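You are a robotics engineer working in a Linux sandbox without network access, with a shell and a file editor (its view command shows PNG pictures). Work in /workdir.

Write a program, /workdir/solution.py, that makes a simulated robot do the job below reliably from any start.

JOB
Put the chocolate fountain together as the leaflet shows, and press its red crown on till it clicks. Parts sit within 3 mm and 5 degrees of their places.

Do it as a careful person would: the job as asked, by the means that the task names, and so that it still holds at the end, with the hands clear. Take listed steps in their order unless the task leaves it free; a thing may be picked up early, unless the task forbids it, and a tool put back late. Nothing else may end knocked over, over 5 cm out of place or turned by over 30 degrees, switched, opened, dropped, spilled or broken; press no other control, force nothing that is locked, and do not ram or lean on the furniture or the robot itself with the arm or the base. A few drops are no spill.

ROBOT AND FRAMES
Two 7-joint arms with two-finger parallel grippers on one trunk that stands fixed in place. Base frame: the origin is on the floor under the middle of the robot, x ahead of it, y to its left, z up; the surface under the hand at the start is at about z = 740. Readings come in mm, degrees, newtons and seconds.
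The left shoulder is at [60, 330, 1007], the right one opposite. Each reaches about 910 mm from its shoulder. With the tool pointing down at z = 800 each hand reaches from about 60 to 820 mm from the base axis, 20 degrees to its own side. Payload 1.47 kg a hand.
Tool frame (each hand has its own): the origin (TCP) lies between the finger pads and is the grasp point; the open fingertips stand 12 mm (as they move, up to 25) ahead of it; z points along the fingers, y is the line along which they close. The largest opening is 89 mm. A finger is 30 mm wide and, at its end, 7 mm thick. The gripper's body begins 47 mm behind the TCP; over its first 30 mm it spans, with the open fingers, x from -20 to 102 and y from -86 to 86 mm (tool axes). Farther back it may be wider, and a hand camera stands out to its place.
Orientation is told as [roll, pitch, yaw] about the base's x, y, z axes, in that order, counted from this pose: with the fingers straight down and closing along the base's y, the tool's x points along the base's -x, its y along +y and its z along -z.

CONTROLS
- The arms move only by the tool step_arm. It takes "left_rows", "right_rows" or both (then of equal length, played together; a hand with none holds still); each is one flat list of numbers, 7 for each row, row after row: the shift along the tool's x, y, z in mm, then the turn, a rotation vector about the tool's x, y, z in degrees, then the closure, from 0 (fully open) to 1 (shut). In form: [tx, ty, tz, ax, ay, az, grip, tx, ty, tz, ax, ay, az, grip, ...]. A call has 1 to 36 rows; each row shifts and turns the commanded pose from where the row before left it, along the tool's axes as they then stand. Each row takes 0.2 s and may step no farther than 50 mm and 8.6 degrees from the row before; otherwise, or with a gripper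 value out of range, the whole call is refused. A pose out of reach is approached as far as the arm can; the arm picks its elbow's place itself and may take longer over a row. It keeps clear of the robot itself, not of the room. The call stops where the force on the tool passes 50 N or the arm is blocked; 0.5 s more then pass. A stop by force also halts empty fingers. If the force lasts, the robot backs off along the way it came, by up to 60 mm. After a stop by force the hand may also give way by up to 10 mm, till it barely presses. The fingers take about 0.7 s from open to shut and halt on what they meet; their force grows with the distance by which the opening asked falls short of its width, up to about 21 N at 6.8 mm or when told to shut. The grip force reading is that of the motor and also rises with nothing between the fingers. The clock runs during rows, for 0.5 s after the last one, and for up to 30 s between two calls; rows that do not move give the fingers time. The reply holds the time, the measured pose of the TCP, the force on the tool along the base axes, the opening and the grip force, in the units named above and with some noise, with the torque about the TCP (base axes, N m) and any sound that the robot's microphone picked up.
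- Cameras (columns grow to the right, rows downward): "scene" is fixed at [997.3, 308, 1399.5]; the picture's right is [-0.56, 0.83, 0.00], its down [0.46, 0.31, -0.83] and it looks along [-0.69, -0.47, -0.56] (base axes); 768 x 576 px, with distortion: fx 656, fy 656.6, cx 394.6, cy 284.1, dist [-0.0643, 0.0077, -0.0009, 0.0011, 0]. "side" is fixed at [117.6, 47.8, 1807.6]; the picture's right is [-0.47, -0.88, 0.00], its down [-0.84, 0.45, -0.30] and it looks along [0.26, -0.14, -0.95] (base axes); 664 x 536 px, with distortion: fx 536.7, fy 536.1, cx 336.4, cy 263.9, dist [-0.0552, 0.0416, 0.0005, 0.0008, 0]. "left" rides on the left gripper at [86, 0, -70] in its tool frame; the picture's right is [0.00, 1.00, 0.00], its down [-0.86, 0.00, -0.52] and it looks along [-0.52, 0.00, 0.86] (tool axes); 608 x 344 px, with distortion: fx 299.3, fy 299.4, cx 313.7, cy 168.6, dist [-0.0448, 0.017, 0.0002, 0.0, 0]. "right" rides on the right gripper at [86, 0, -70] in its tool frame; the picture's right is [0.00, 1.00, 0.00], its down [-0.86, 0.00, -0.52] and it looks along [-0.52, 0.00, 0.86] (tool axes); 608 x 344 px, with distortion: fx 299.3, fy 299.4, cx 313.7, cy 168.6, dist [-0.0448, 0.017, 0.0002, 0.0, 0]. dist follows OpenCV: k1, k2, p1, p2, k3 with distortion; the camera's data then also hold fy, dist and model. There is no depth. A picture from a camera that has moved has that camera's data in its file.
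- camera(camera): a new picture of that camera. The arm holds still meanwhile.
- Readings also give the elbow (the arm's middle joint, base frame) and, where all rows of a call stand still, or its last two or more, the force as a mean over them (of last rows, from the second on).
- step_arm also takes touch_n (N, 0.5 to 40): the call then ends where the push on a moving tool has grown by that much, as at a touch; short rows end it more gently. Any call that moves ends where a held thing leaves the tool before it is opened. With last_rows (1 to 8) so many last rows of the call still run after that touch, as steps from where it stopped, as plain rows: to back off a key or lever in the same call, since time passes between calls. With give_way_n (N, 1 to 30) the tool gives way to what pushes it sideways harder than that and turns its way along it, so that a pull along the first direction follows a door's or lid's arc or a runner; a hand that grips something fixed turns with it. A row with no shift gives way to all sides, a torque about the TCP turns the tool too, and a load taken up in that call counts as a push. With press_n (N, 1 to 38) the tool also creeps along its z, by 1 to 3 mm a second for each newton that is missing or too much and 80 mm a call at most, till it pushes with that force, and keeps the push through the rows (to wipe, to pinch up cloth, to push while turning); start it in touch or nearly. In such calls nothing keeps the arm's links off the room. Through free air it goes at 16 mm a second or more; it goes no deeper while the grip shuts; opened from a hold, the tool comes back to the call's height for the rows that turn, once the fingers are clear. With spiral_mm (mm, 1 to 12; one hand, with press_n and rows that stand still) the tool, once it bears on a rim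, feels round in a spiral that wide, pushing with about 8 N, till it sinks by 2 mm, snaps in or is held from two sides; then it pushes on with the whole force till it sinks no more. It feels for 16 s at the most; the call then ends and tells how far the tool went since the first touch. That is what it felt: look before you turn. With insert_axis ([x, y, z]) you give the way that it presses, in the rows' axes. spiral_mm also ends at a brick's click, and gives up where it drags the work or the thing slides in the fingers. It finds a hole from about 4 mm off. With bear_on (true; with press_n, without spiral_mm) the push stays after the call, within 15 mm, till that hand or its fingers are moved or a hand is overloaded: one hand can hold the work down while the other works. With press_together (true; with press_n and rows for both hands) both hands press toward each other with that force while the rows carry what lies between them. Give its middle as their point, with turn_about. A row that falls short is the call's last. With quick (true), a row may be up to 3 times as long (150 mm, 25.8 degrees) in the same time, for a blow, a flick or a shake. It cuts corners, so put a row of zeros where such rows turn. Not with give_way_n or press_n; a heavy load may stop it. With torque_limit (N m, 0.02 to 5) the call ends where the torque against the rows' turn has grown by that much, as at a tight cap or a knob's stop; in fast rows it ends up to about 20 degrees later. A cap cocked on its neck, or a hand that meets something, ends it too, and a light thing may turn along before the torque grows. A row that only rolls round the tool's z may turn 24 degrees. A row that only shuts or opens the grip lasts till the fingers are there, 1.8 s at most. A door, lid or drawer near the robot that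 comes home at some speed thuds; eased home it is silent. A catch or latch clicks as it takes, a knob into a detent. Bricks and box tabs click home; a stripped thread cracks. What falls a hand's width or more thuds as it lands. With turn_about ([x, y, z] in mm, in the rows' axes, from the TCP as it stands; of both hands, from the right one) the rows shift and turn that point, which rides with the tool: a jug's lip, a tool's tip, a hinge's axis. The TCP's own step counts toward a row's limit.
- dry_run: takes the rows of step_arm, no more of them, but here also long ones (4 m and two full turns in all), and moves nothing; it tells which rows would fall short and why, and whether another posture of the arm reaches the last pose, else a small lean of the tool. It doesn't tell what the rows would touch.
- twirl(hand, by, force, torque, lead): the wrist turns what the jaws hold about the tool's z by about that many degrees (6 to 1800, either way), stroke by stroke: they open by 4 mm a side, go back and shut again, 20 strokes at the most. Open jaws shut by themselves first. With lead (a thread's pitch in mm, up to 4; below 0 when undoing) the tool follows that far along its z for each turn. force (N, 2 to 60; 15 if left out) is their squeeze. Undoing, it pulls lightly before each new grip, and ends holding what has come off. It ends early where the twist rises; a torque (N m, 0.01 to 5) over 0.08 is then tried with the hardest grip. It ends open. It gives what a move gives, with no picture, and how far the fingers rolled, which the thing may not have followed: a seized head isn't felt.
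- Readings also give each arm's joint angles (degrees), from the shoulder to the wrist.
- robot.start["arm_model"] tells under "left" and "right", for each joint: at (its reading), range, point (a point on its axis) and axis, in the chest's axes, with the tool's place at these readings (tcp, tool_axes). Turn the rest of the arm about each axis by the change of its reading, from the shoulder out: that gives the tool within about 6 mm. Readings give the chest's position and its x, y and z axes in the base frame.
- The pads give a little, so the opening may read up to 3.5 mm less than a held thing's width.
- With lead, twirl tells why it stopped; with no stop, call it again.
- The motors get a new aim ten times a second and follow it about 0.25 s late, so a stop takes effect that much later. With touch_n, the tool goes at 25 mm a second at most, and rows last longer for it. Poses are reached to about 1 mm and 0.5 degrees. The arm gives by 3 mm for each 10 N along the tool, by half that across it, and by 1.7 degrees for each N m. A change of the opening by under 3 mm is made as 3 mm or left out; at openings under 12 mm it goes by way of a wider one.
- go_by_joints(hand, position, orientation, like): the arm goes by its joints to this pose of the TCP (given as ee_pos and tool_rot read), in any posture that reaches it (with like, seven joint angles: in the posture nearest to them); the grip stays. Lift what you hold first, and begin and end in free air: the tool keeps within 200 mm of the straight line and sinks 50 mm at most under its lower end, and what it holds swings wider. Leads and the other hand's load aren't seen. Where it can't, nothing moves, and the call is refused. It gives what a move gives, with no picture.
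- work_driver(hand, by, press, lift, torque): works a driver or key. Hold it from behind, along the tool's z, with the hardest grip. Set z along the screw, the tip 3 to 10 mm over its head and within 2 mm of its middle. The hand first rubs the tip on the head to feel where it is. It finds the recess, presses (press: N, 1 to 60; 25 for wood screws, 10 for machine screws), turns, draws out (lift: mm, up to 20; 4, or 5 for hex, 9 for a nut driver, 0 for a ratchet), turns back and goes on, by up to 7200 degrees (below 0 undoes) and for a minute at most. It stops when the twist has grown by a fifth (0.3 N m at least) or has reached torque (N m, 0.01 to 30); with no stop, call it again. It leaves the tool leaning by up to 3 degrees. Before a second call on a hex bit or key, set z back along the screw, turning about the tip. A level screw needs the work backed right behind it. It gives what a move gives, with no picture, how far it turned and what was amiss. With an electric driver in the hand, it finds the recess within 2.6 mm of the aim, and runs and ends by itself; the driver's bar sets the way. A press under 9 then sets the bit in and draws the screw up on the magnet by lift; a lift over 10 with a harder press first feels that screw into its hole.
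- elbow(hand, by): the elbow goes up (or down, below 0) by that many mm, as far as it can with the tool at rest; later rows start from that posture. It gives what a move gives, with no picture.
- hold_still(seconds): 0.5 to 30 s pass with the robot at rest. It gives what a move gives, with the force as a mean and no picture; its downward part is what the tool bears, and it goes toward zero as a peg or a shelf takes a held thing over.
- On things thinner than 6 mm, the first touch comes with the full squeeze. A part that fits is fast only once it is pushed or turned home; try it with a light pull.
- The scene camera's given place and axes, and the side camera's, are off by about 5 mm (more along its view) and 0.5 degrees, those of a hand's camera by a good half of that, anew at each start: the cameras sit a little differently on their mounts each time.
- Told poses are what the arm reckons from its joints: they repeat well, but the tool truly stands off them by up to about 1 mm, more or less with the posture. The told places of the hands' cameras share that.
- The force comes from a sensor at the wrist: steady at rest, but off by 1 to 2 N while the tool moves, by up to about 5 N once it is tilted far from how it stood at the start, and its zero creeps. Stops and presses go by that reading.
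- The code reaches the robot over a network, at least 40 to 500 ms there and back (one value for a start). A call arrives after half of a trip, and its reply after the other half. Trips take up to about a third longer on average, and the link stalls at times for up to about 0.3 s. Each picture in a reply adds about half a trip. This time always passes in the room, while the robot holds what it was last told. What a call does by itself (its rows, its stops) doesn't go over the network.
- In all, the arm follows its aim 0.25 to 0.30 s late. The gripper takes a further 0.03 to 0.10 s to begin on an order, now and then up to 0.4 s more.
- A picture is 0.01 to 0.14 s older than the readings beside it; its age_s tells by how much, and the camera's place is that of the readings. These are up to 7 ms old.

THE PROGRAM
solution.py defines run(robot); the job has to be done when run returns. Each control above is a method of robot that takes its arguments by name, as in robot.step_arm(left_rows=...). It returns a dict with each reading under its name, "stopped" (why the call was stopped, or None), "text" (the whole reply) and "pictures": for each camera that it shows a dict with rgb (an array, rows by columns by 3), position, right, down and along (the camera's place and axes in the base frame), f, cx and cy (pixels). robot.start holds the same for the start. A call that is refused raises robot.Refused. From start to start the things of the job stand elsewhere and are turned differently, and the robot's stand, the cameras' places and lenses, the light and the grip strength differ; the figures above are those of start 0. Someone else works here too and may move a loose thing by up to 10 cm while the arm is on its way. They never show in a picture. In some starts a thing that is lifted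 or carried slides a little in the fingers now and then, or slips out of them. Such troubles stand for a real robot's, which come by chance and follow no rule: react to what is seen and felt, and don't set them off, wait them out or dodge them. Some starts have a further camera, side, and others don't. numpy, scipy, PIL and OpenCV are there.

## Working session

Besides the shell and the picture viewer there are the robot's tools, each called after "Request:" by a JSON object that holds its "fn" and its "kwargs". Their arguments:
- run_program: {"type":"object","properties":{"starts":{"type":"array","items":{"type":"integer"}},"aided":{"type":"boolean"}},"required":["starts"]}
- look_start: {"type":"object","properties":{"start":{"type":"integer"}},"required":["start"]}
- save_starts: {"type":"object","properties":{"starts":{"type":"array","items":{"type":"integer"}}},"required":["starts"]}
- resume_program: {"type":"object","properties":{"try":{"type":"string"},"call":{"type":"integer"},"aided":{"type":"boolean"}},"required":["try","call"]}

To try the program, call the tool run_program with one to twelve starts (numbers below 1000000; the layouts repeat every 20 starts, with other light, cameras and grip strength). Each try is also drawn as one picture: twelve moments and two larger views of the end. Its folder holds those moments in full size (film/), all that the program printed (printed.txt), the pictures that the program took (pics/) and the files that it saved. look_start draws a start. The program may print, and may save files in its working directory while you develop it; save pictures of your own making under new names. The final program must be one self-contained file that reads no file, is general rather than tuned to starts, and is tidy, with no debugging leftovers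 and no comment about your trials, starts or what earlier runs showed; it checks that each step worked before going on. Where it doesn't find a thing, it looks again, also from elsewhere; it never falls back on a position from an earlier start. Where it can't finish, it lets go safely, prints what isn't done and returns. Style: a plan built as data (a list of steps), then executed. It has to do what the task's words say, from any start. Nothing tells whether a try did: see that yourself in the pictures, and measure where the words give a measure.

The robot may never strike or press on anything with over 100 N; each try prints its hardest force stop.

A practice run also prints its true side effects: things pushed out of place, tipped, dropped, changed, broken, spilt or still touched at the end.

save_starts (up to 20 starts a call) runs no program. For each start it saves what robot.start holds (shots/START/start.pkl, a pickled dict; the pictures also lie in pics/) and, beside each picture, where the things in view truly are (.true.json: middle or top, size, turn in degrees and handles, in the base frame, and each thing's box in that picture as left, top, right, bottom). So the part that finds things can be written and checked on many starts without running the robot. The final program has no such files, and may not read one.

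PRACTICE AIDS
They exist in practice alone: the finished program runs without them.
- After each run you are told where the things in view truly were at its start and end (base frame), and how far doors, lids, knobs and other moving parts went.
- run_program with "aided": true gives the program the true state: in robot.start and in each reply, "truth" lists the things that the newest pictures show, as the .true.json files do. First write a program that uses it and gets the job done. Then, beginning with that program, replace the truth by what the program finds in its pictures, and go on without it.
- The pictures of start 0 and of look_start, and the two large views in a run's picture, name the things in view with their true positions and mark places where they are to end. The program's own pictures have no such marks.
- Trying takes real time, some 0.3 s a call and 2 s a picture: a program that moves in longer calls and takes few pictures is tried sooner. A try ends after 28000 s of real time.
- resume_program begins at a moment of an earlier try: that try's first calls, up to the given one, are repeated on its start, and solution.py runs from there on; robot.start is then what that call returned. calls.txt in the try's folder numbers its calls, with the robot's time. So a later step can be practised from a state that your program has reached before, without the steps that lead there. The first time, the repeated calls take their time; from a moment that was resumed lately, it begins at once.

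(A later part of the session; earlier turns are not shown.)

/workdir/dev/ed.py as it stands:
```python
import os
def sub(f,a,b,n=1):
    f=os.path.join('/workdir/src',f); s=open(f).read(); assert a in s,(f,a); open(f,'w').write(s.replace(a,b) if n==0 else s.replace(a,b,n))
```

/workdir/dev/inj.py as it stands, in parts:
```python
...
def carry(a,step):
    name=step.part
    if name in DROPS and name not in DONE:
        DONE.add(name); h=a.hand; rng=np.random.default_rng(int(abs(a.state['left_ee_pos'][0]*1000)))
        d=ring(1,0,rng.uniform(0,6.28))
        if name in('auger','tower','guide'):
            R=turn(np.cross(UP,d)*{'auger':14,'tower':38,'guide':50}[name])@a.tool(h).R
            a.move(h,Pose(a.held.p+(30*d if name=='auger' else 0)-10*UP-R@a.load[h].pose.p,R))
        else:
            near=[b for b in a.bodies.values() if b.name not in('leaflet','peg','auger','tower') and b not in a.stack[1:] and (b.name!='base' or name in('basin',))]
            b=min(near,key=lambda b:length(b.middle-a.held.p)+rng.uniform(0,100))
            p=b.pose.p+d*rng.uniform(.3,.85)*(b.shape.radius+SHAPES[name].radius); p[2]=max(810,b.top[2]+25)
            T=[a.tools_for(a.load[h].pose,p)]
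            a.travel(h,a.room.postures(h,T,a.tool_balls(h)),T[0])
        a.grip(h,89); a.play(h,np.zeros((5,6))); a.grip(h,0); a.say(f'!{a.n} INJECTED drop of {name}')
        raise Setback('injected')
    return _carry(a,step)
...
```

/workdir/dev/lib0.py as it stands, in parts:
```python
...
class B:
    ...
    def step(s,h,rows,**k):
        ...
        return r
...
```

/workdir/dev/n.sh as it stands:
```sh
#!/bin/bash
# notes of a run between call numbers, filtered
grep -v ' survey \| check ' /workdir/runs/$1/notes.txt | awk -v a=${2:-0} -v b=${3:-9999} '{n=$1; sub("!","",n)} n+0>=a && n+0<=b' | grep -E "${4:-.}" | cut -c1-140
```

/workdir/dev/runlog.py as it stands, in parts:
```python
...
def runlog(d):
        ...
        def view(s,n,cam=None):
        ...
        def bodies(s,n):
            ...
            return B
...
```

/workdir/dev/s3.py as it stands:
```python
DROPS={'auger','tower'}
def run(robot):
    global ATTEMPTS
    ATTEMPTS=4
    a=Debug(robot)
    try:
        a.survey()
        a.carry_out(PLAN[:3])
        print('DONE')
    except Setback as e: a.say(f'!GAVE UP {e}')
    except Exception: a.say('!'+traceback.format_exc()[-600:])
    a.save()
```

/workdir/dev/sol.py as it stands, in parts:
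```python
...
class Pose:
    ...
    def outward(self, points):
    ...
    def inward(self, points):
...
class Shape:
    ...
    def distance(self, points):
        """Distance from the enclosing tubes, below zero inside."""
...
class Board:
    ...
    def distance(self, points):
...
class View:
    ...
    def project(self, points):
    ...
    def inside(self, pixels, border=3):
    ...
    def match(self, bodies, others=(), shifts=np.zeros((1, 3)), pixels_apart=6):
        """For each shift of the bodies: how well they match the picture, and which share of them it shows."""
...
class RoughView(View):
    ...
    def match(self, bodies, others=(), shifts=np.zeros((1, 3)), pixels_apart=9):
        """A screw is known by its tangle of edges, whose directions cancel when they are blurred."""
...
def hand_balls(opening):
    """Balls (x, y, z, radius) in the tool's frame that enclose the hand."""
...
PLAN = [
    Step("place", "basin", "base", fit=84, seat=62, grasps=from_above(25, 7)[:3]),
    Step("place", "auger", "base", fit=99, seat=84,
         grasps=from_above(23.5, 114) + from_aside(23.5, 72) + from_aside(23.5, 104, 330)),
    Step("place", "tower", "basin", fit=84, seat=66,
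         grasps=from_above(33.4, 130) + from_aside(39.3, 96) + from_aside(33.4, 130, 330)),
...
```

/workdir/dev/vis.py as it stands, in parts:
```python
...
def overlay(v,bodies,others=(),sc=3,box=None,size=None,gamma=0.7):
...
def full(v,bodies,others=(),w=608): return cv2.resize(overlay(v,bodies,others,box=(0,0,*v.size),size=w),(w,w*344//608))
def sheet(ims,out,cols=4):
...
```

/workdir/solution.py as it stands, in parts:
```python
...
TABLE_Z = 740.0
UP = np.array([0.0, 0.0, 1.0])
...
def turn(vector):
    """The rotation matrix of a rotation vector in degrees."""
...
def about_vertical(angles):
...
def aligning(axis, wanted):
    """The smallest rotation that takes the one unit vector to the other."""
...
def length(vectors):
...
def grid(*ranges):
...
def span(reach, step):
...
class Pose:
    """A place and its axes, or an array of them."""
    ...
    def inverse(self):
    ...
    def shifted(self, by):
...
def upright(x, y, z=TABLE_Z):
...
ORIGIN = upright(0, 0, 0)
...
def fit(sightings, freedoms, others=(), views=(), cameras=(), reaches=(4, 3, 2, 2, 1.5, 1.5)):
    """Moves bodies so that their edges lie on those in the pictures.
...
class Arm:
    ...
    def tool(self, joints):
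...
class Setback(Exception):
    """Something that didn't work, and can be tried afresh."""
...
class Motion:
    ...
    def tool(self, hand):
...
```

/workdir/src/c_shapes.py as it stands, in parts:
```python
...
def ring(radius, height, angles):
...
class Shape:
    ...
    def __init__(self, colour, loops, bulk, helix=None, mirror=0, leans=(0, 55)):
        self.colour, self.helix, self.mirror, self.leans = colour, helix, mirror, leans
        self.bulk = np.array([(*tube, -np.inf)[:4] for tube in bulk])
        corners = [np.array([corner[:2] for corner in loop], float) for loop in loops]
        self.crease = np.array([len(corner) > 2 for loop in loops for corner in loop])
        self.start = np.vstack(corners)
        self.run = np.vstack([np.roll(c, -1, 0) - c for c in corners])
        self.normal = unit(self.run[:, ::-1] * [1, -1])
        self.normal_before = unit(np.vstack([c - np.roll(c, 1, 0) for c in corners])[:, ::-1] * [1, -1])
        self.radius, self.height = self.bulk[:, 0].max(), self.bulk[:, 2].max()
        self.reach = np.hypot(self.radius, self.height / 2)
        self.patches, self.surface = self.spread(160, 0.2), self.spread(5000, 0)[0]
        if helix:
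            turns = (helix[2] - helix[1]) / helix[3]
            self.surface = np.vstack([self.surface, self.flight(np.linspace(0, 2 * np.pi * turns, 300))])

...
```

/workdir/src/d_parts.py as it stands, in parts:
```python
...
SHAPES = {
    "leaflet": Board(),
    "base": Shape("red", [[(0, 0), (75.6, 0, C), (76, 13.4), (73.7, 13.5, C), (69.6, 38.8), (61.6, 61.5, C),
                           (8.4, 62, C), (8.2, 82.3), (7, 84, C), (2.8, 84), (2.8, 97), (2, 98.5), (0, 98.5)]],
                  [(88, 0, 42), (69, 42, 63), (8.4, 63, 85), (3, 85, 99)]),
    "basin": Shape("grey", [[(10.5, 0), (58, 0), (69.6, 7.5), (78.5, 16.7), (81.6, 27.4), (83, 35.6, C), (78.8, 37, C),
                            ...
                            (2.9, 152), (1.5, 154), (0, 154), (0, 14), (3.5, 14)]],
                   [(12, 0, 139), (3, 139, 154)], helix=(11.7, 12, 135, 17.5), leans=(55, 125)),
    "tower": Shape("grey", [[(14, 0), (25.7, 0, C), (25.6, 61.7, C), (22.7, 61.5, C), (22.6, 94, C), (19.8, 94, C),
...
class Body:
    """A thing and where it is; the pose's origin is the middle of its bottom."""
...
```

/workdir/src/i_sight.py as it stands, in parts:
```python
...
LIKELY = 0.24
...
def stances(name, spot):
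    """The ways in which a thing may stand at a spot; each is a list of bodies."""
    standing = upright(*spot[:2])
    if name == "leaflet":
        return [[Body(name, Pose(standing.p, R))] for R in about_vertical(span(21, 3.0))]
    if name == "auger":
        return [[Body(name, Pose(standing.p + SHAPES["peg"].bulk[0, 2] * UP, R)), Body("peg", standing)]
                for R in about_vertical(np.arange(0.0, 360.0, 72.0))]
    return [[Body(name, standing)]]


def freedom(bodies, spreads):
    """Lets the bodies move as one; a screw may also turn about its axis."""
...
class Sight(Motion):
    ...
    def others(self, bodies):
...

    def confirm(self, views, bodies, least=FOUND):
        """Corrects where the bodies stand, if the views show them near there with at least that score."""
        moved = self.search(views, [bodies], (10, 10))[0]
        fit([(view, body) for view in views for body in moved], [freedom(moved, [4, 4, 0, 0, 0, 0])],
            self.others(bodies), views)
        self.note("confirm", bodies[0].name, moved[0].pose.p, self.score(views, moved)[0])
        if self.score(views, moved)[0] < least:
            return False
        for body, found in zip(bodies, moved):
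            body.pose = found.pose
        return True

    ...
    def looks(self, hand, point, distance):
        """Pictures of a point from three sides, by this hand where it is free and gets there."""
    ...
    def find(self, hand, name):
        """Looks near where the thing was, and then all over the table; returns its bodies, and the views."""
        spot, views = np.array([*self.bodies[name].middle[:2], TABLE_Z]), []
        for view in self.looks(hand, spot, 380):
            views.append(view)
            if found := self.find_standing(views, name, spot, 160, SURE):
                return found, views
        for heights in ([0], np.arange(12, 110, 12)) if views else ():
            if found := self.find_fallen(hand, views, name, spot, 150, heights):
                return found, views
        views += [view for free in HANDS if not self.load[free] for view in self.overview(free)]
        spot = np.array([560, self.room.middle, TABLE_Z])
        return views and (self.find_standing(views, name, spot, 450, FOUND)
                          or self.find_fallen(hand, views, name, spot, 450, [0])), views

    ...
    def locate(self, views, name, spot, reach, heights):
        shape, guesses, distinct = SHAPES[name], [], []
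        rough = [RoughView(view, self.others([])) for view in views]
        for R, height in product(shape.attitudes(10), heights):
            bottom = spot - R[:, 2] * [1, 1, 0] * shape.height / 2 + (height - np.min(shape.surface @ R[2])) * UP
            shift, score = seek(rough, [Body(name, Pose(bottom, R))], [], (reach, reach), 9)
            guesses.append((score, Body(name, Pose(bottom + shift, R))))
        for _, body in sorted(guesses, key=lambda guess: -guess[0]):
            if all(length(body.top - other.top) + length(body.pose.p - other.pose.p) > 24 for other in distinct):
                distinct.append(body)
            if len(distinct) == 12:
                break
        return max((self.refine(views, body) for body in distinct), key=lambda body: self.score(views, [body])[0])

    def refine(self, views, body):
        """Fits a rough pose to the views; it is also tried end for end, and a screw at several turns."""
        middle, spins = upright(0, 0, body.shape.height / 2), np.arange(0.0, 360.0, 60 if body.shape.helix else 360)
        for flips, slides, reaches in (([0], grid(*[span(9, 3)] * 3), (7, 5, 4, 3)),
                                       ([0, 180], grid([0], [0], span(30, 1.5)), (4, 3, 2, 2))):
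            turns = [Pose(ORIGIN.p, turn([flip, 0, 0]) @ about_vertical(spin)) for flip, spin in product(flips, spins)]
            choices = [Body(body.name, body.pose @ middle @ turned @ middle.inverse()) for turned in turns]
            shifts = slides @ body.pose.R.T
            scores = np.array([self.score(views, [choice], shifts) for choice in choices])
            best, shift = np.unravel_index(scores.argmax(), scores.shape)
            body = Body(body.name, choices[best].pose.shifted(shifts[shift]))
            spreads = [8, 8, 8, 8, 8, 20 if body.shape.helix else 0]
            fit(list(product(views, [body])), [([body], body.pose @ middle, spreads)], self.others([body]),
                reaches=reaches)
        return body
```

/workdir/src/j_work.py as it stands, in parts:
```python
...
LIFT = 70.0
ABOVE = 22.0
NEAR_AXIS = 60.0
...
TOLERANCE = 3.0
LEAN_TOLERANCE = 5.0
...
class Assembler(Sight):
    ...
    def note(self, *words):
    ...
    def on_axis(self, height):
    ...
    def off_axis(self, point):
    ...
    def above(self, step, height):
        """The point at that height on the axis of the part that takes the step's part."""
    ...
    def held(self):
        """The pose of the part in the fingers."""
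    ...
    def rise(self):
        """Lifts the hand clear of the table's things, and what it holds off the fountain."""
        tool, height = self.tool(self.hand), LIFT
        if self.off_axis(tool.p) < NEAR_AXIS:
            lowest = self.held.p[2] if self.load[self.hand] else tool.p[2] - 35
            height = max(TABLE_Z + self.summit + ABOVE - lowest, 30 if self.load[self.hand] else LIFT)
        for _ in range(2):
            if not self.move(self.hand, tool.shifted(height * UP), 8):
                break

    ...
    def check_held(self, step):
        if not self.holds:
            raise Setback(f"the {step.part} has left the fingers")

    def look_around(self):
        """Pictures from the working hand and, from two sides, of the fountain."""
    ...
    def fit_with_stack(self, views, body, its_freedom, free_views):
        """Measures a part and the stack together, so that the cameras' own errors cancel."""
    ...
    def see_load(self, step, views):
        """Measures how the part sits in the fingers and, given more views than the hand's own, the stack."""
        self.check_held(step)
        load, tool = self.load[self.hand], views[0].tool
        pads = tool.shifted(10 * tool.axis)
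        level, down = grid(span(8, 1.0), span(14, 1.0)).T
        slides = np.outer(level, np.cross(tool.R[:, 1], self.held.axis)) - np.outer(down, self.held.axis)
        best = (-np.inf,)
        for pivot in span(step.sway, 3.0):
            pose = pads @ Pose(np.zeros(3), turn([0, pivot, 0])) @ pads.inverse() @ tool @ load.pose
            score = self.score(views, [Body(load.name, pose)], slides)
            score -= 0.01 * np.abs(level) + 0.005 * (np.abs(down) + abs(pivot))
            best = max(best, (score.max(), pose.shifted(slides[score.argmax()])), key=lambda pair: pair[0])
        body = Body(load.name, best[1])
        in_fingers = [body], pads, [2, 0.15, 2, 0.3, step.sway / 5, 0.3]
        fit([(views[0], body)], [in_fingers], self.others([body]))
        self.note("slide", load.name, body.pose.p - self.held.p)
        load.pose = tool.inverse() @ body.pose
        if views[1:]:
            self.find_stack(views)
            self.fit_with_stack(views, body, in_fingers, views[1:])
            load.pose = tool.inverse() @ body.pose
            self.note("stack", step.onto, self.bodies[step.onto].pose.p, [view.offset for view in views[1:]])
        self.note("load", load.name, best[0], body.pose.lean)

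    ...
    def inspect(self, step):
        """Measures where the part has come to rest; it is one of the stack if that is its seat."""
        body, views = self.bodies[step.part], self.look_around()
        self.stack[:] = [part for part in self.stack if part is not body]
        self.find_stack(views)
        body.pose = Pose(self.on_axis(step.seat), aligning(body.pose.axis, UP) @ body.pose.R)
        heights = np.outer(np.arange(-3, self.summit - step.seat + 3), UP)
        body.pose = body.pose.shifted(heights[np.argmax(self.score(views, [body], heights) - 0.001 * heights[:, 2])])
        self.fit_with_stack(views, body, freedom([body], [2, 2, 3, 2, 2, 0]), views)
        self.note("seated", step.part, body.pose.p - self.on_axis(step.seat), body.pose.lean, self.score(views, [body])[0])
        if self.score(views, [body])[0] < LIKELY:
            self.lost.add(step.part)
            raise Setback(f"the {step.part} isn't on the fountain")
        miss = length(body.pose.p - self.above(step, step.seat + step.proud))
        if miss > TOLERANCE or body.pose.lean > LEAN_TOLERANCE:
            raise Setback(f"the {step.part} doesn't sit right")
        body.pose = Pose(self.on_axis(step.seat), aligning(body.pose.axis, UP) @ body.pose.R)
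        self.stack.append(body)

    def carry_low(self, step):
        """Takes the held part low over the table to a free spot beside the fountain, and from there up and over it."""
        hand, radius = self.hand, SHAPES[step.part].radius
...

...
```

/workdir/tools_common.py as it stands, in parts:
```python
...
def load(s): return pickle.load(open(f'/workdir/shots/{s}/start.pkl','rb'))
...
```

```bash
cd /workdir/dev; cat > t7.py <<'EOF'
from runlog import *
R=runlog(sys.argv[1]); name=sys.argv[2]; ims=[]
for n in map(int,sys.argv[3:]):
    v=R.view(n); B=R.bodies(n); ims.append(overlay(v,[B[name]],list(B.values()),size=300))
    print(n,v.name,[x[0].round(2) for x in v.match([B[name]],list(B.values()))])
sheet(ims,'o.png',min(4,len(ims)))
EOF
python t7.py 034_start66 auger 129 150 151 152 160 161 162 && echo OK
```

```text
129 left [np.float64(0.52), np.float64(0.58)]
150 left [np.float64(0.44), np.float64(0.58)]
151 right [np.float64(0.31), np.float64(0.99)]
152 scene [np.float64(0.36), np.float64(0.97)]
160 left [np.float64(0.45), np.float64(0.28)]
161 right [np.float64(0.39), np.float64(0.99)]
162 scene [np.float64(0.23), np.float64(0.95)]
OK
```

View /workdir/dev/o.png

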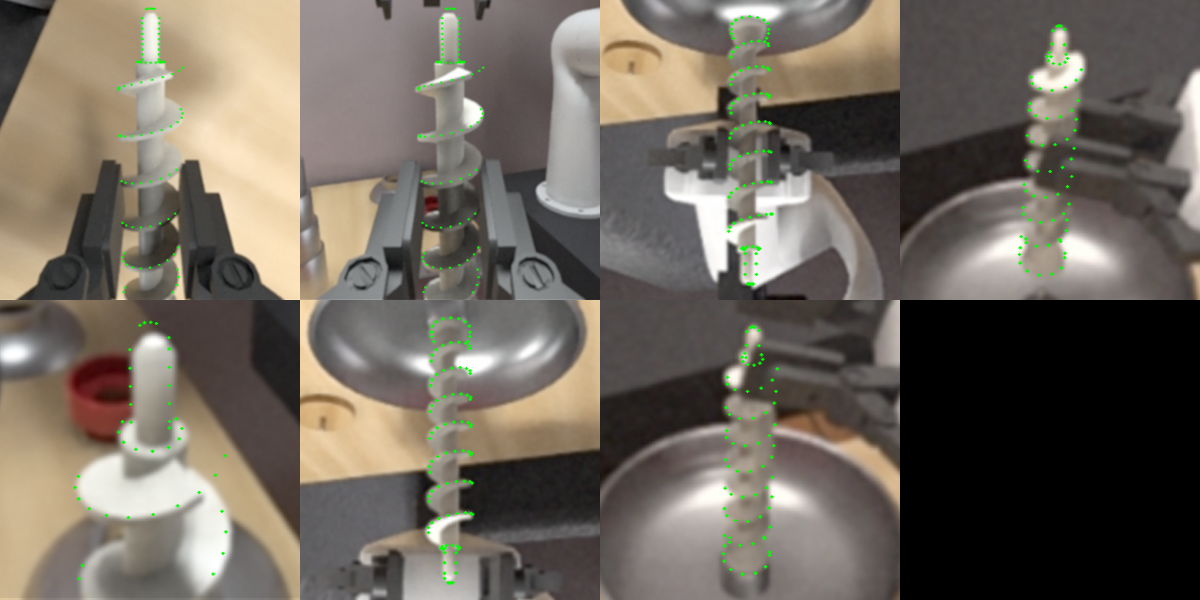

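```bash
cd /workdir/dev; python - <<'EOF'
from ed import sub
sub('d_parts.py','helix=(11.7, 12, 135, 17.5)','helix=(11.7, 12, 133, 17.5)')
sub('c_shapes.py','''        if helix:
            turns''','''        self.spins = about_vertical(np.arange(0.0, 360.0, 60 if helix else 360))
        if helix:
            turns''')
f='i_sight.py'
sub(f,'''        return [[Body(name, Pose(standing.p + SHAPES["peg"].bulk[0, 2] * UP, R)), Body("peg", standing)]
                for R in about_vertical(np.arange(0.0, 360.0, 72.0))]''','''        return [[Body(name, Pose(standing.p + SHAPES["peg"].bulk[0, 2] * UP, R)), Body("peg", standing)]
                for R in SHAPES[name].spins]''')
sub(f,'''    def confirm(self''','''    def best_match(self, views, name, poses, shifts, costs=0.0):
        """The part in that one of the poses, and with that one of the shifts, which the views show best."""
        scores = np.array([self.score(views, [Body(name, pose)], shifts) for pose in poses]) - costs
        which, shift = np.unravel_index(scores.argmax(), scores.shape)
        return Body(name, poses[which].shifted(shifts[shift]))

    def confirm(self''')
s=open('../src/'+f).read(); a=s.index("    def refine(")
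s=s[:a]+'''    def refine(self, views, body):
        """Fits a rough pose to the views; it is also tried end for end, and a screw at several turns."""
        shape, middle = body.shape, upright(0, 0, body.shape.height / 2)
        for flips, slides, reaches in (([0], grid(*[span(9, 3)] * 3), (7, 5, 4, 3)),
                                       ([0, 180], grid([0], [0], span(30, 1.5)), (4, 3, 2, 2))):
            poses = [body.pose @ Pose(middle.p, turn([flip, 0, 0]) @ spin) @ middle.inverse()
                     for flip, spin in product(flips, shape.spins)]
            body = self.best_match(views, body.name, poses, slides @ body.pose.R.T)
            loose = [body], body.pose @ middle, [8, 8, 8, 8, 8, 20 if shape.helix else 0]
            fit(list(product(views, [body])), [loose], self.others([body]), reaches=reaches)
        return body
'''
open('../src/'+f,'w').write(s)
sub(f,'shape, guesses, distinct = SHAPES[name], [], []','shape, guesses, distinct = SHAPES[name], [], [self.bodies[name]]')
sub(f,'for view in self.looks(hand, spot, 380):','for view in self.looks(hand, (spot + self.bodies[name].pose.p) / 2, 380):')
f='j_work.py'
sub(f,'''        best = (-np.inf,)
        for pivot in span(step.sway, 3.0):
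            pose = pads @ Pose(np.zeros(3), turn([0, pivot, 0])) @ pads.inverse() @ tool @ load.pose
            score = self.score(views, [Body(load.name, pose)], slides)
            score -= 0.01 * np.abs(level) + 0.005 * (np.abs(down) + abs(pivot))
            best = max(best, (score.max(), pose.shifted(slides[score.argmax()])), key=lambda pair: pair[0])
        body = Body(load.name, best[1])
''','''        pivots = grid([0], span(step.sway, 3.0), [0])
        poses = [pads @ Pose(ORIGIN.p, R) @ pads.inverse() @ tool @ load.pose for R in turn(pivots)]
        costs = 0.01 * np.abs(level) + 0.005 * (np.abs(down) + length(pivots)[:, None])
        body = self.best_match(views, load.name, poses, slides, costs)
''')
sub(f,'self.note("load", load.name, best[0], body.pose.lean)','self.note("load", load.name, self.score(views, [body])[0], body.pose.lean)')
sub(f,'''        tool, height = self.tool(self.hand), LIFT
        if self.off_axis(tool.p) < NEAR_AXIS:
            lowest = self.held.p[2] if self.load[self.hand] else tool.p[2] - 35
            height = max(TABLE_Z + self.summit + ABOVE - lowest, 30 if self.load[self.hand] else LIFT)
''','''        tool, height, load = self.tool(self.hand), LIFT, self.load[self.hand]
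        if self.off_axis(tool.p) < NEAR_AXIS:
            top = max(body.top[2] for body in self.bodies.values() if self.off_axis(body.pose.p) < NEAR_AXIS)
            height = max(top + ABOVE - (self.held.p[2] if load else tool.p[2] - 35), 30 if load else LIFT)
''')
s=open('../src/'+f).read(); a=s.index("        body.pose = Pose(self.on_axis(step.seat), aligning"); b=s.index("    def carry_low")
s=s[:a]+'''        poses = [Pose(self.on_axis(step.seat), spin) for spin in body.shape.spins]
        heights = np.outer(np.arange(-3, self.summit - step.seat + 3), UP)
        body.pose = self.best_match(views, step.part, poses, heights, 0.001 * heights[:, 2]).pose
        self.fit_with_stack(views, body, freedom([body], [2, 2, 3, 2, 2, 0]), views)
        self.note("seated", step.part, body.pose.p - self.on_axis(step.seat), body.pose.lean, self.score(views, [body])[0])
        if self.score(views, [body])[0] < LIKELY:
            self.lost.add(step.part)
            raise Setback(f"the {step.part} isn't on the fountain")
        if not self.accept(step):
            raise Setback(f"the {step.part} doesn't sit right")

    def accept(self, step):
        """Counts the part to the stack if it is on its seat, and tells whether it is."""
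        body = self.bodies[step.part]
        miss = length(body.pose.p - self.above(step, step.seat + step.proud))
        if miss < TOLERANCE and body.pose.lean < LEAN_TOLERANCE:
            body.pose = Pose(self.on_axis(step.seat), aligning(body.pose.axis, UP) @ body.pose.R)
            self.stack.append(body)
        return body in self.stack

'''+s[b:]
open('../src/'+f,'w').write(s)
sub(f,'''        if not self.holds:
            self.hand, self.grasp, postures''','''        if not self.holds:
            if self.accept(step):
                return
            self.hand, self.grasp, postures''')
s=open('inj.py').read()
s=s.replace("d=ring(1,0,rng.uniform(0,6.28))","d=ring(1,0,rng.uniform(0,6.28))\n        while name in('auger','tower') and (d[1]>0.2 or a.held.p[0]+150*d[0]>800): d=ring(1,0,rng.uniform(0,6.28))").replace("'tower':38","'tower':50")
open('inj.py','w').write(s)
EOF
cd ..; bash dev/mk2.sh dev/dbg.py dev/inj.py dev/s3.py && python -c "import ast;ast.parse(open('solution.py').read())" && echo BUILT
```

```text
BUILT
```

```bash
cd /workdir/dev; python - <<'EOF'
from ed import sub
f='j_work.py'
sub(f,'''        poses = [Pose(self.on_axis(step.seat), spin) for spin in body.shape.spins]
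''','''        seated = Pose(self.on_axis(step.seat), aligning(body.pose.axis, UP) @ body.pose.R)
''')
sub(f,'step.part, poses, heights','step.part, [seated], heights')
EOF
cd ..; bash dev/mk2.sh dev/dbg.py dev/inj.py dev/s3.py && python -c "import ast;ast.parse(open('solution.py').read())" && echo BUILT
```

```text
BUILT
```

Request:
{"fn": "run_program", "kwargs": {"starts": [70,71,72,73,74], "aided": true}}

```text
start 70: the program ran to its end; ended at 426 s after 232 calls; force stops 0; side effects: fountain auger is still touched; picture: runs/035_start70/film.png
truly, at the start (base frame, mm): fountain base middle [458.0, -18.0, 789.0], turned -1.0 degrees; fountain basin middle [402.0, 277.0, 758.0], turned -128.0 degrees; fountain auger middle [701.0, 114.0, 827.0], turned -55.0 degrees; fountain tower middle [502.0, 115.0, 820.0], turned 83.0 degrees; large fountain tier middle [404.0, -185.0, 757.0], turned -88.0 degrees; middle fountain tier middle [429.0, -358.0, 755.0], turned -27.0 degrees; small fountain tier middle [609.0, -109.0, 754.0], turned -9.0 degrees; auger guide middle [581.0, -295.0, 756.0], turned 38.0 degrees; fountain crown middle [337.0, -68.0, 755.0], turned 91.0 degrees; drying peg middle [701.0, 114.0, 752.0], turned -55.0 degrees
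truly, at the end (base frame, mm): fountain base middle [530.0, -8.0, 789.0], turned 22.0 degrees; fountain basin middle [530.0, -8.0, 821.0], turned -110.0 degrees; fountain auger middle [505.0, 4.0, 997.0], turned -85.0 degrees; fountain tower middle [502.0, 115.0, 820.0], turned 84.0 degrees; large fountain tier middle [404.0, -185.0, 757.0], turned -88.0 degrees; middle fountain tier middle [429.0, -358.0, 755.0], turned -27.0 degrees; small fountain tier middle [609.0, -109.0, 754.0], turned -9.0 degrees; auger guide middle [581.0, -295.0, 756.0], turned 38.0 degrees; fountain crown middle [337.0, -68.0, 755.0], turned 91.0 degrees; drying peg middle [701.0, 114.0, 752.0], turned -55.0 degrees; fountain leaflet middle [803.0, -221.0, 873.0], turned -93.0 degrees
!102 INJECTED drop of auger
Trying again: injected.
!118 208s fallen auger [593.7 94.5 746.6] 93.4 0.37 err [0.65 -0.46 -5.4] tilt 90
!136 249s fallen auger [593.4 94.4 748.7] 91.9 0.38 err [0.35 -0.63 -3.3] tilt 90
Trying again: the auger isn't where it was.
!162 297s fallen auger [593.8 94.2 750.5] 89.6 0.31 err [0.84 -0.75 -1.5] tilt 90
!175 332s fallen auger [593.8 94.0 749.5] 90.5 0.37 err [0.80 -0.97 -2.5] tilt 90
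Trying again: the fountain isn't where it was.
Trying again: the base can't be found.
!GAVE UP 4 attempts to place the auger have failed

start 71: the program ran to its end; ended at 429 s after 240 calls; force stops 0; side effects: none; picture: runs/035_start71/film.png
truly, at the start (base frame, mm): fountain base middle [578.0, -12.0, 789.0], turned 175.0 degrees; fountain basin middle [461.0, 250.0, 758.0], turned -138.0 degrees; fountain auger middle [697.0, 250.0, 827.0], turned -69.0 degrees; fountain tower middle [431.0, 13.0, 820.0], turned 96.0 degrees; large fountain tier middle [455.0, -175.0, 757.0], turned -90.0 degrees; middle fountain tier middle [469.0, -312.0, 755.0], turned 92.0 degrees; small fountain tier middle [616.0, -159.0, 754.0], turned -77.0 degrees; auger guide middle [622.0, -280.0, 756.0], turned -156.0 degrees; fountain crown middle [492.0, -421.0, 755.0], turned -1.0 degrees; drying peg middle [697.0, 250.0, 752.0], turned -69.0 degrees
truly, at the end (base frame, mm): fountain base middle [578.0, -12.0, 789.0], turned 175.0 degrees; fountain basin middle [578.0, -11.0, 821.0], turned -133.0 degrees; fountain auger middle [578.0, -11.0, 901.0], turned 0.0 degrees; fountain tower middle [578.0, -11.0, 886.0], turned 127.0 degrees; large fountain tier middle [455.0, -175.0, 757.0], turned -90.0 degrees; middle fountain tier middle [469.0, -312.0, 755.0], turned 92.0 degrees; small fountain tier middle [616.0, -159.0, 754.0], turned -77.0 degrees; auger guide middle [622.0, -280.0, 756.0], turned -156.0 degrees; fountain crown middle [492.0, -421.0, 755.0], turned -1.0 degrees; fountain leaflet middle [850.0, -174.0, 873.0], turned -100.0 degrees; drying peg middle [697.0, 249.0, 752.0], turned -69.0 degrees
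!92 INJECTED drop of auger
Trying again: injected.
!106 196s fallen auger [541.9 169.0 748.7] 87.8 0.33 err [-0.13 -0.01 -3.3] tilt 90
!119 227s fallen auger [542.0 168.9 750.1] 89.5 0.37 err [0.01 -0.07 -1.9] tilt 90
!190 step_arm STOP stopped in row 10 (right hand): the arm was blocked (forearm on something outside); the commanded pose is now 
!193 INJECTED drop of tower
Trying again: injected.
!196 step_arm STOP stopped in row 6 (right hand): the arm was blocked (forearm on something outside); the commanded pose is now t
!197 step_arm STOP stopped in row 5 (right hand): the arm was blocked (forearm on something outside); the commanded pose is now t
DONE

start 72: the program ran to its end; ended at 570 s after 264 calls; force stops 0; side effects: none; picture: runs/035_start72/film.png
truly, at the start (base frame, mm): fountain base middle [450.0, 32.0, 789.0], turned -86.0 degrees; fountain basin middle [380.0, 283.0, 758.0], turned -97.0 degrees; fountain auger middle [531.0, 255.0, 827.0], turned -96.0 degrees; fountain tower middle [600.0, 104.0, 820.0], turned 65.0 degrees; large fountain tier middle [454.0, -241.0, 757.0], turned -95.0 degrees; middle fountain tier middle [339.0, -409.0, 755.0], turned 60.0 degrees; small fountain tier middle [300.0, 18.0, 754.0], turned 70.0 degrees; auger guide middle [595.0, -381.0, 756.0], turned -171.0 degrees; fountain crown middle [576.0, -172.0, 755.0], turned -89.0 degrees; drying peg middle [531.0, 255.0, 752.0], turned -96.0 degrees; fountain leaflet middle [800.0, -132.0, 873.0], turned -90.0 degrees
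truly, at the end (base frame, mm): fountain base middle [450.0, 32.0, 789.0], turned -86.0 degrees; fountain basin middle [451.0, 31.0, 821.0], turned -112.0 degrees; fountain auger middle [450.0, 32.0, 901.0], turned 146.0 degrees; fountain tower middle [450.0, 32.0, 886.0], turned 156.0 degrees; large fountain tier middle [454.0, -241.0, 757.0], turned -95.0 degrees; middle fountain tier middle [339.0, -409.0, 755.0], turned 60.0 degrees; small fountain tier middle [300.0, 18.0, 754.0], turned 70.0 degrees; auger guide middle [595.0, -381.0, 756.0], turned -171.0 degrees; fountain crown middle [576.0, -172.0, 755.0], turned -89.0 degrees; drying peg middle [531.0, 255.0, 752.0], turned -96.0 degrees; fountain leaflet middle [800.0, -132.0, 873.0], turned -90.0 degrees
!92 INJECTED drop of auger
Trying again: injected.
!106 236s fallen auger [444.7 178.9 751.0] 90.0 0.38 err [-0.33 -0.13 -0.98] tilt 90
!118 271s fallen auger [444.8 179.0 751.0] 89.9 0.40 err [-0.24 0.00 -1.0] tilt 90
!170 INJECTED drop of tower
Trying again: injected.
Trying again: the tower isn't where it was.
DONE

start 73: the program ran to its end; ended at 575 s after 215 calls; force stops 0; side effects: none; picture: runs/035_start73/film.png
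truly, at the start (base frame, mm): fountain base middle [364.0, 15.0, 789.0], turned -179.0 degrees; fountain basin middle [361.0, 215.0, 758.0], turned 8.0 degrees; fountain auger middle [606.0, 154.0, 827.0], turned -75.0 degrees; fountain tower middle [543.0, 63.0, 820.0], turned -107.0 degrees; large fountain tier middle [342.0, -200.0, 757.0], turned -94.0 degrees; middle fountain tier middle [373.0, -361.0, 755.0], turned 162.0 degrees; small fountain tier middle [509.0, -39.0, 754.0], turned -167.0 degrees; auger guide middle [509.0, -393.0, 756.0], turned 32.0 degrees; fountain crown middle [492.0, -162.0, 755.0], turned -134.0 degrees; fountain leaflet middle [722.0, -222.0, 873.0], turned -90.0 degrees; drying peg middle [606.0, 154.0, 752.0], turned -75.0 degrees
truly, at the end (base frame, mm): fountain base middle [364.0, 15.0, 789.0], turned -179.0 degrees; fountain basin middle [364.0, 14.0, 821.0], turned -7.0 degrees; fountain auger middle [417.0, 345.0, 752.0], turned 105.0 degrees; fountain tower middle [543.0, 62.0, 820.0], turned -107.0 degrees; large fountain tier middle [342.0, -200.0, 757.0], turned -94.0 degrees; middle fountain tier middle [373.0, -361.0, 755.0], turned 162.0 degrees; small fountain tier middle [509.0, -39.0, 754.0], turned -167.0 degrees; auger guide middle [509.0, -393.0, 756.0], turned 32.0 degrees; fountain crown middle [492.0, -162.0, 755.0], turned -134.0 degrees; fountain leaflet middle [722.0, -222.0, 873.0], turned -90.0 degrees; drying peg middle [606.0, 154.0, 752.0], turned -75.0 degrees
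!91 INJECTED drop of auger
Trying again: injected.
!106 206s fallen auger [673.7 -24.3 840.1] 2.16 0.13 err [256.7 -369.3 88.1] tilt 90
!106 206s fallen auger [620.9 -44.0 867.9] 124.2 0.12 err [203.9 -389.0 115.9] tilt 90
!132 277s fallen auger [487.8 381.3 779.0] 67.6 0.11 err [70.8 36.3 27.0] tilt 90
Trying again: the auger can't be found.
!147 338s fallen auger [535.6 -36.1 791.7] 121.7 0.11 err [118.6 -381.1 39.7] tilt 90
!147 338s fallen auger [599.8 231.2 879.0] 56.5 0.13 err [182.8 -113.8 127.0] tilt 90
!172 408s fallen auger [528.4 385.0 795.6] 122.5 0.11 err [111.4 40.0 43.6] tilt 90
Trying again: the auger can't be found.
!187 469s fallen auger [682.2 -16.3 779.9] 57.2 0.18 err [265.2 -361.3 27.9] tilt 90
!187 469s fallen auger [598.0 229.2 880.1] 57.1 0.13 err [181.0 -115.8 128.1] tilt 90
!212 540s fallen auger [521.7 377.9 786.0] 56.8 0.11 err [104.7 32.9 34.0] tilt 90
Trying again: the auger can't be found.
!GAVE UP 4 attempts to place the auger have failed

start 74: the program ran to its end; ended at 521 s after 238 calls; force stops 0; side effects: none; picture: runs/035_start74/film.png
truly, at the start (base frame, mm): fountain base middle [405.0, 5.0, 789.0], turned -95.0 degrees; fountain basin middle [378.0, 253.0, 758.0], turned -90.0 degrees; fountain auger middle [571.0, 226.0, 827.0], turned -126.0 degrees; fountain tower middle [610.0, 121.0, 820.0], turned 115.0 degrees; large fountain tier middle [339.0, -171.0, 757.0], turned -5.0 degrees; middle fountain tier middle [361.0, -359.0, 755.0], turned -83.0 degrees; small fountain tier middle [562.0, -266.0, 754.0], turned -170.0 degrees; auger guide middle [543.0, -146.0, 756.0], turned -26.0 degrees; fountain crown middle [552.0, 1.0, 755.0], turned 61.0 degrees; drying peg middle [571.0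, 226.0, 752.0], turned -126.0 degrees
truly, at the end (base frame, mm): fountain base middle [405.0, 5.0, 789.0], turned -95.0 degrees; fountain basin middle [404.0, 5.0, 821.0], turned -105.0 degrees; fountain auger middle [414.0, 203.0, 752.0], turned -58.0 degrees; fountain tower middle [610.0, 121.0, 820.0], turned 115.0 degrees; large fountain tier middle [339.0, -171.0, 757.0], turned -5.0 degrees; middle fountain tier middle [361.0, -359.0, 755.0], turned -83.0 degrees; small fountain tier middle [562.0, -266.0, 754.0], turned -170.0 degrees; auger guide middle [543.0, -146.0, 756.0], turned -26.0 degrees; fountain crown middle [552.0, 1.0, 755.0], turned 61.0 degrees; fountain leaflet middle [795.0, -166.0, 873.0], turned -100.0 degrees; drying peg middle [571.0, 226.0, 752.0], turned -126.0 degrees
Trying again: the auger isn't where it was.
!100 INJECTED drop of auger
Trying again: injected.
!115 200s fallen auger [416.6 202.6 746.8] 83.6 0.30 err [2.6 -0.38 -5.2] tilt 90
!123 219s fallen auger [413.9 201.4 747.8] 95.4 0.28 err [-0.11 -1.6 -4.2] tilt 90
!123 219s fallen auger [413.8 200.8 750.1] 90.2 0.25 err [-0.24 -2.2 -1.9] tilt 90
!131 257s fallen auger [413.8 201.3 751.6] 89.9 0.29 err [-0.21 -1.7 -0.36] tilt 90
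!160 300s fallen auger [413.3 201.4 751.9] 89.9 0.31 err [-0.74 -1.6 -0.14] tilt 90
!172 346s fallen auger [413.3 201.5 751.1] 89.8 0.32 err [-0.68 -1.5 -0.89] tilt 90
Trying again: the auger can't be found.
!187 375s fallen auger [413.5 200.9 751.8] 90.2 0.27 err [-0.47 -2.1 -0.18] tilt 90
!198 404s fallen auger [413.6 201.4 751.8] 89.4 0.32 err [-0.42 -1.6 -0.23] tilt 90
!198 404s fallen auger [413.5 200.7 751.8] 90.0 0.30 err [-0.52 -2.3 -0.25] tilt 90
!211 451s fallen auger [413.5 201.1 750.1] 89.5 0.32 err [-0.53 -1.9 -1.9] tilt 90
!235 486s fallen auger [188.3 408.2 768.0] 57.1 0.20 err [-225.7 205.2 16.0] tilt 90
Trying again: the auger can't be found.
!GAVE UP 4 attempts to place the auger have failed
```

```bash
cd /workdir; dev/n.sh 035_start70 176 260 | cut -c1-150 | tail -32; cd dev; cat > t8.py <<'EOF'
from runlog import *
R=runlog(sys.argv[1]); ims=[]; a,b=int(sys.argv[2]),int(sys.argv[3])
for n,c in R.ns:
    if a<=n<=b and len(ims)<12:
        v=R.view(n); B=R.bodies(n); im=full(v,[x for x in B.values() if x.name!='leaflet'],w=400); cv2.putText(im,f'{n} {c}',(3,14),0,0.5,(0,255,255)); ims.append(im)
sheet(ims,'o.png',3)
EOF
python t8.py 035_start70 203 240 && echo OK
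```

```text
179 338s confirm auger [671.0 103.0 750.2] 0.51 err [78.0 8.0]
181 342s confirm auger [669.1 103.0 750.2] 0.43 err [76.1 8.0]
183 344s confirm auger [668.0 102.5 750.2] 0.39 err [75.0 7.5]
184 346s at grip [-0.30 -0.07 -0.34]
185 347s closed 23.7 [0.10 -0.70 0.90]
187 351s slide auger [1.7 0.31 1.2]
187 351s load auger 0.45 90.2 err [0.01 -0.05 -0.71] tilt 90
187 351s carry 74.8 190.7
209 MOVED base [508.0, 5.0, 789.0] -> [530.0, -8.0, 789.0] tilt 0
211 379s slide auger [-0.25 -0.59 -1.1]
211 379s find stack 0.12 [7.0 0.70 0.00]
!211 RECOVER the fountain isn't where it was
215 385s again base [585.4 148.7 740.0] 0.10 err [55.4 156.7]
217 388s again base [496.5 -92.0 740.0] 0.07 err [-33.5 -84.0]
221 394s again base [544.6 -55.0 740.0] 0.10 err [14.6 -47.0]
230 409s again base [737.9 -192.3 740.0] 0.09 err [207.9 -184.3]
!230 RECOVER the base can't be found
OK
```

View /workdir/dev/o.png

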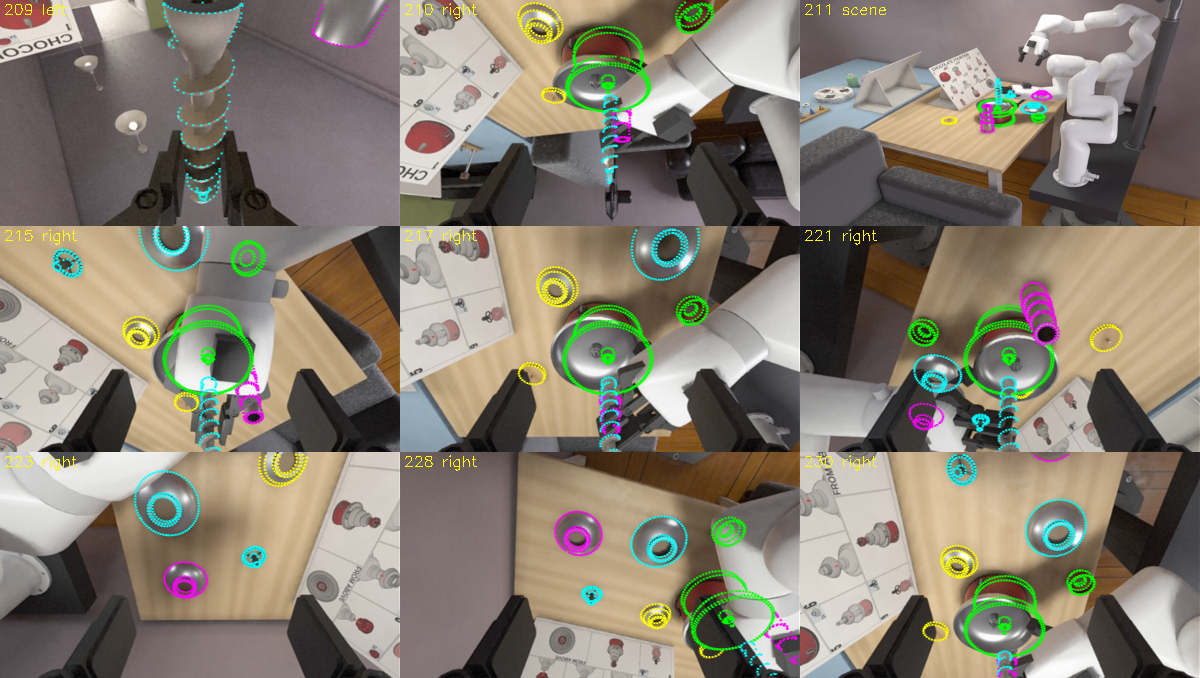

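```bash
cd /workdir/dev; cat > t9.py <<'EOF'
from vis import *
stack=[Body('base',upright(0,0,0))]
for st in PLAN:
    out=[]
    for g in st.grasps:
        tool=upright(0,0,st.seat+g.short)@g.held.inverse(); B=np.vstack([hand_balls(g.opening),hand_balls(g.width)]); P=tool.outward(B[:,:3])
        gaps={b.name:(b.shape.distance(b.pose.inward(P))-B[:,3]).min() for b in stack if b.name!=st.part}
        own=(SHAPES[st.part].distance(g.held.inward(B[:14,:3]))-B[:14,3]).min()
        k=min(gaps,key=gaps.get); out.append(f"{g.tilt}/{g.floor}:{gaps[k]:.0f}{k[0]}({own:.0f})")
    print(st.action,st.part,*out)
    if st.action=='place': stack.append(Body(st.part,upright(0,0,st.seat)))
EOF
python t9.py; cat > t10.py <<'EOF'
from runlog import *
R=runlog('035_start73'); ims=[]; t=np.array([417,345,752.])
for n,c in R.ns:
    if 92<n<=132:
        v=R.view(n); u=v.project(t); print(n,c,u.round(),end='; ')
        if v.inside(u,-20): ims.append(overlay(v,[],box=(u[0]-90,u[1]-90,u[0]+90,u[1]+90),size=240))
sheet(ims,'o.png',len(ims))
EOF
python t10.py
```

```text
place basin 0/7:4b(54) 15/7:4b(38) 30/7:4b(24)
place auger 0/114:100b(32) 15/114:101b(34) 30/114:101b(37) 45/114:101b(42) -75/72:54b(53) -60/72:60b(47) -90/72:22b(52) -105/72:-4b(53) -120/72:-19b(47) 75/72:19b(53) 90/72:-6b(52) 105/72:-15b(49) -75/104:83b(53) -60/104:92b(51) -90/104:50b(52) -105/104:19b(53) -120/104:-10b(47) 75/104:37b(53) 90/104:-1b(52) 105/104:-20b(42)
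place tower 0/130:5a(41) 15/130:5a(42) 30/130:5a(39) 45/130:5a(38) -75/96:8a(44) -60/96:8a(41) -90/96:8a(42) -105/96:-2b(41) -120/96:-22b(32) 75/96:8a(44) 90/96:-7b(42) 105/96:-16b(28) -75/130:5a(48) -60/130:5a(48) -90/130:5a(46) -105/130:5a(44) -120/130:-7b(35) 75/130:5a(48) 90/130:5b(46) 105/130:-20b(28)
place large tier 45/23:4t(47) 0/23:4a(58) 20/23:7t(58)
place middle tier 0/20:3a(59) 15/20:4t(60) 30/20:4t(55) 45/20:4t(49)
place small tier 0/17:4t(60) 15/17:5t(60) 30/17:5t(56) 45/17:5t(51)
place crown 0/14:12t(53) 15/14:12t(53) 30/14:13t(48) 45/14:13t(42)
press crown 0/30:20t(70) 15/30:21t(71) 30/30:22t(66) 45/30:22t(58)
place guide 0/18:4c(57) 15/18:5c(58) 30/18:5c(57) 45/18:6c(56) -75/18:5c(60) -60/18:5c(64) -90/18:4c(46) -105/18:-3c(41) -120/18:-10c(37) 75/18:5c(60) 90/18:4c(46) 105/18:-3c(41)
97 left [491. -39.]; 102 left [407. 269.]; 106 left [140. -53.]; 110 left [350. 237.]; 113 left [428. 130.]; 119 left [ 216. -164.]; 124 right [  134. -1478.]; 130 right [755. 135.]; 132 right [351. 343.]; 
```

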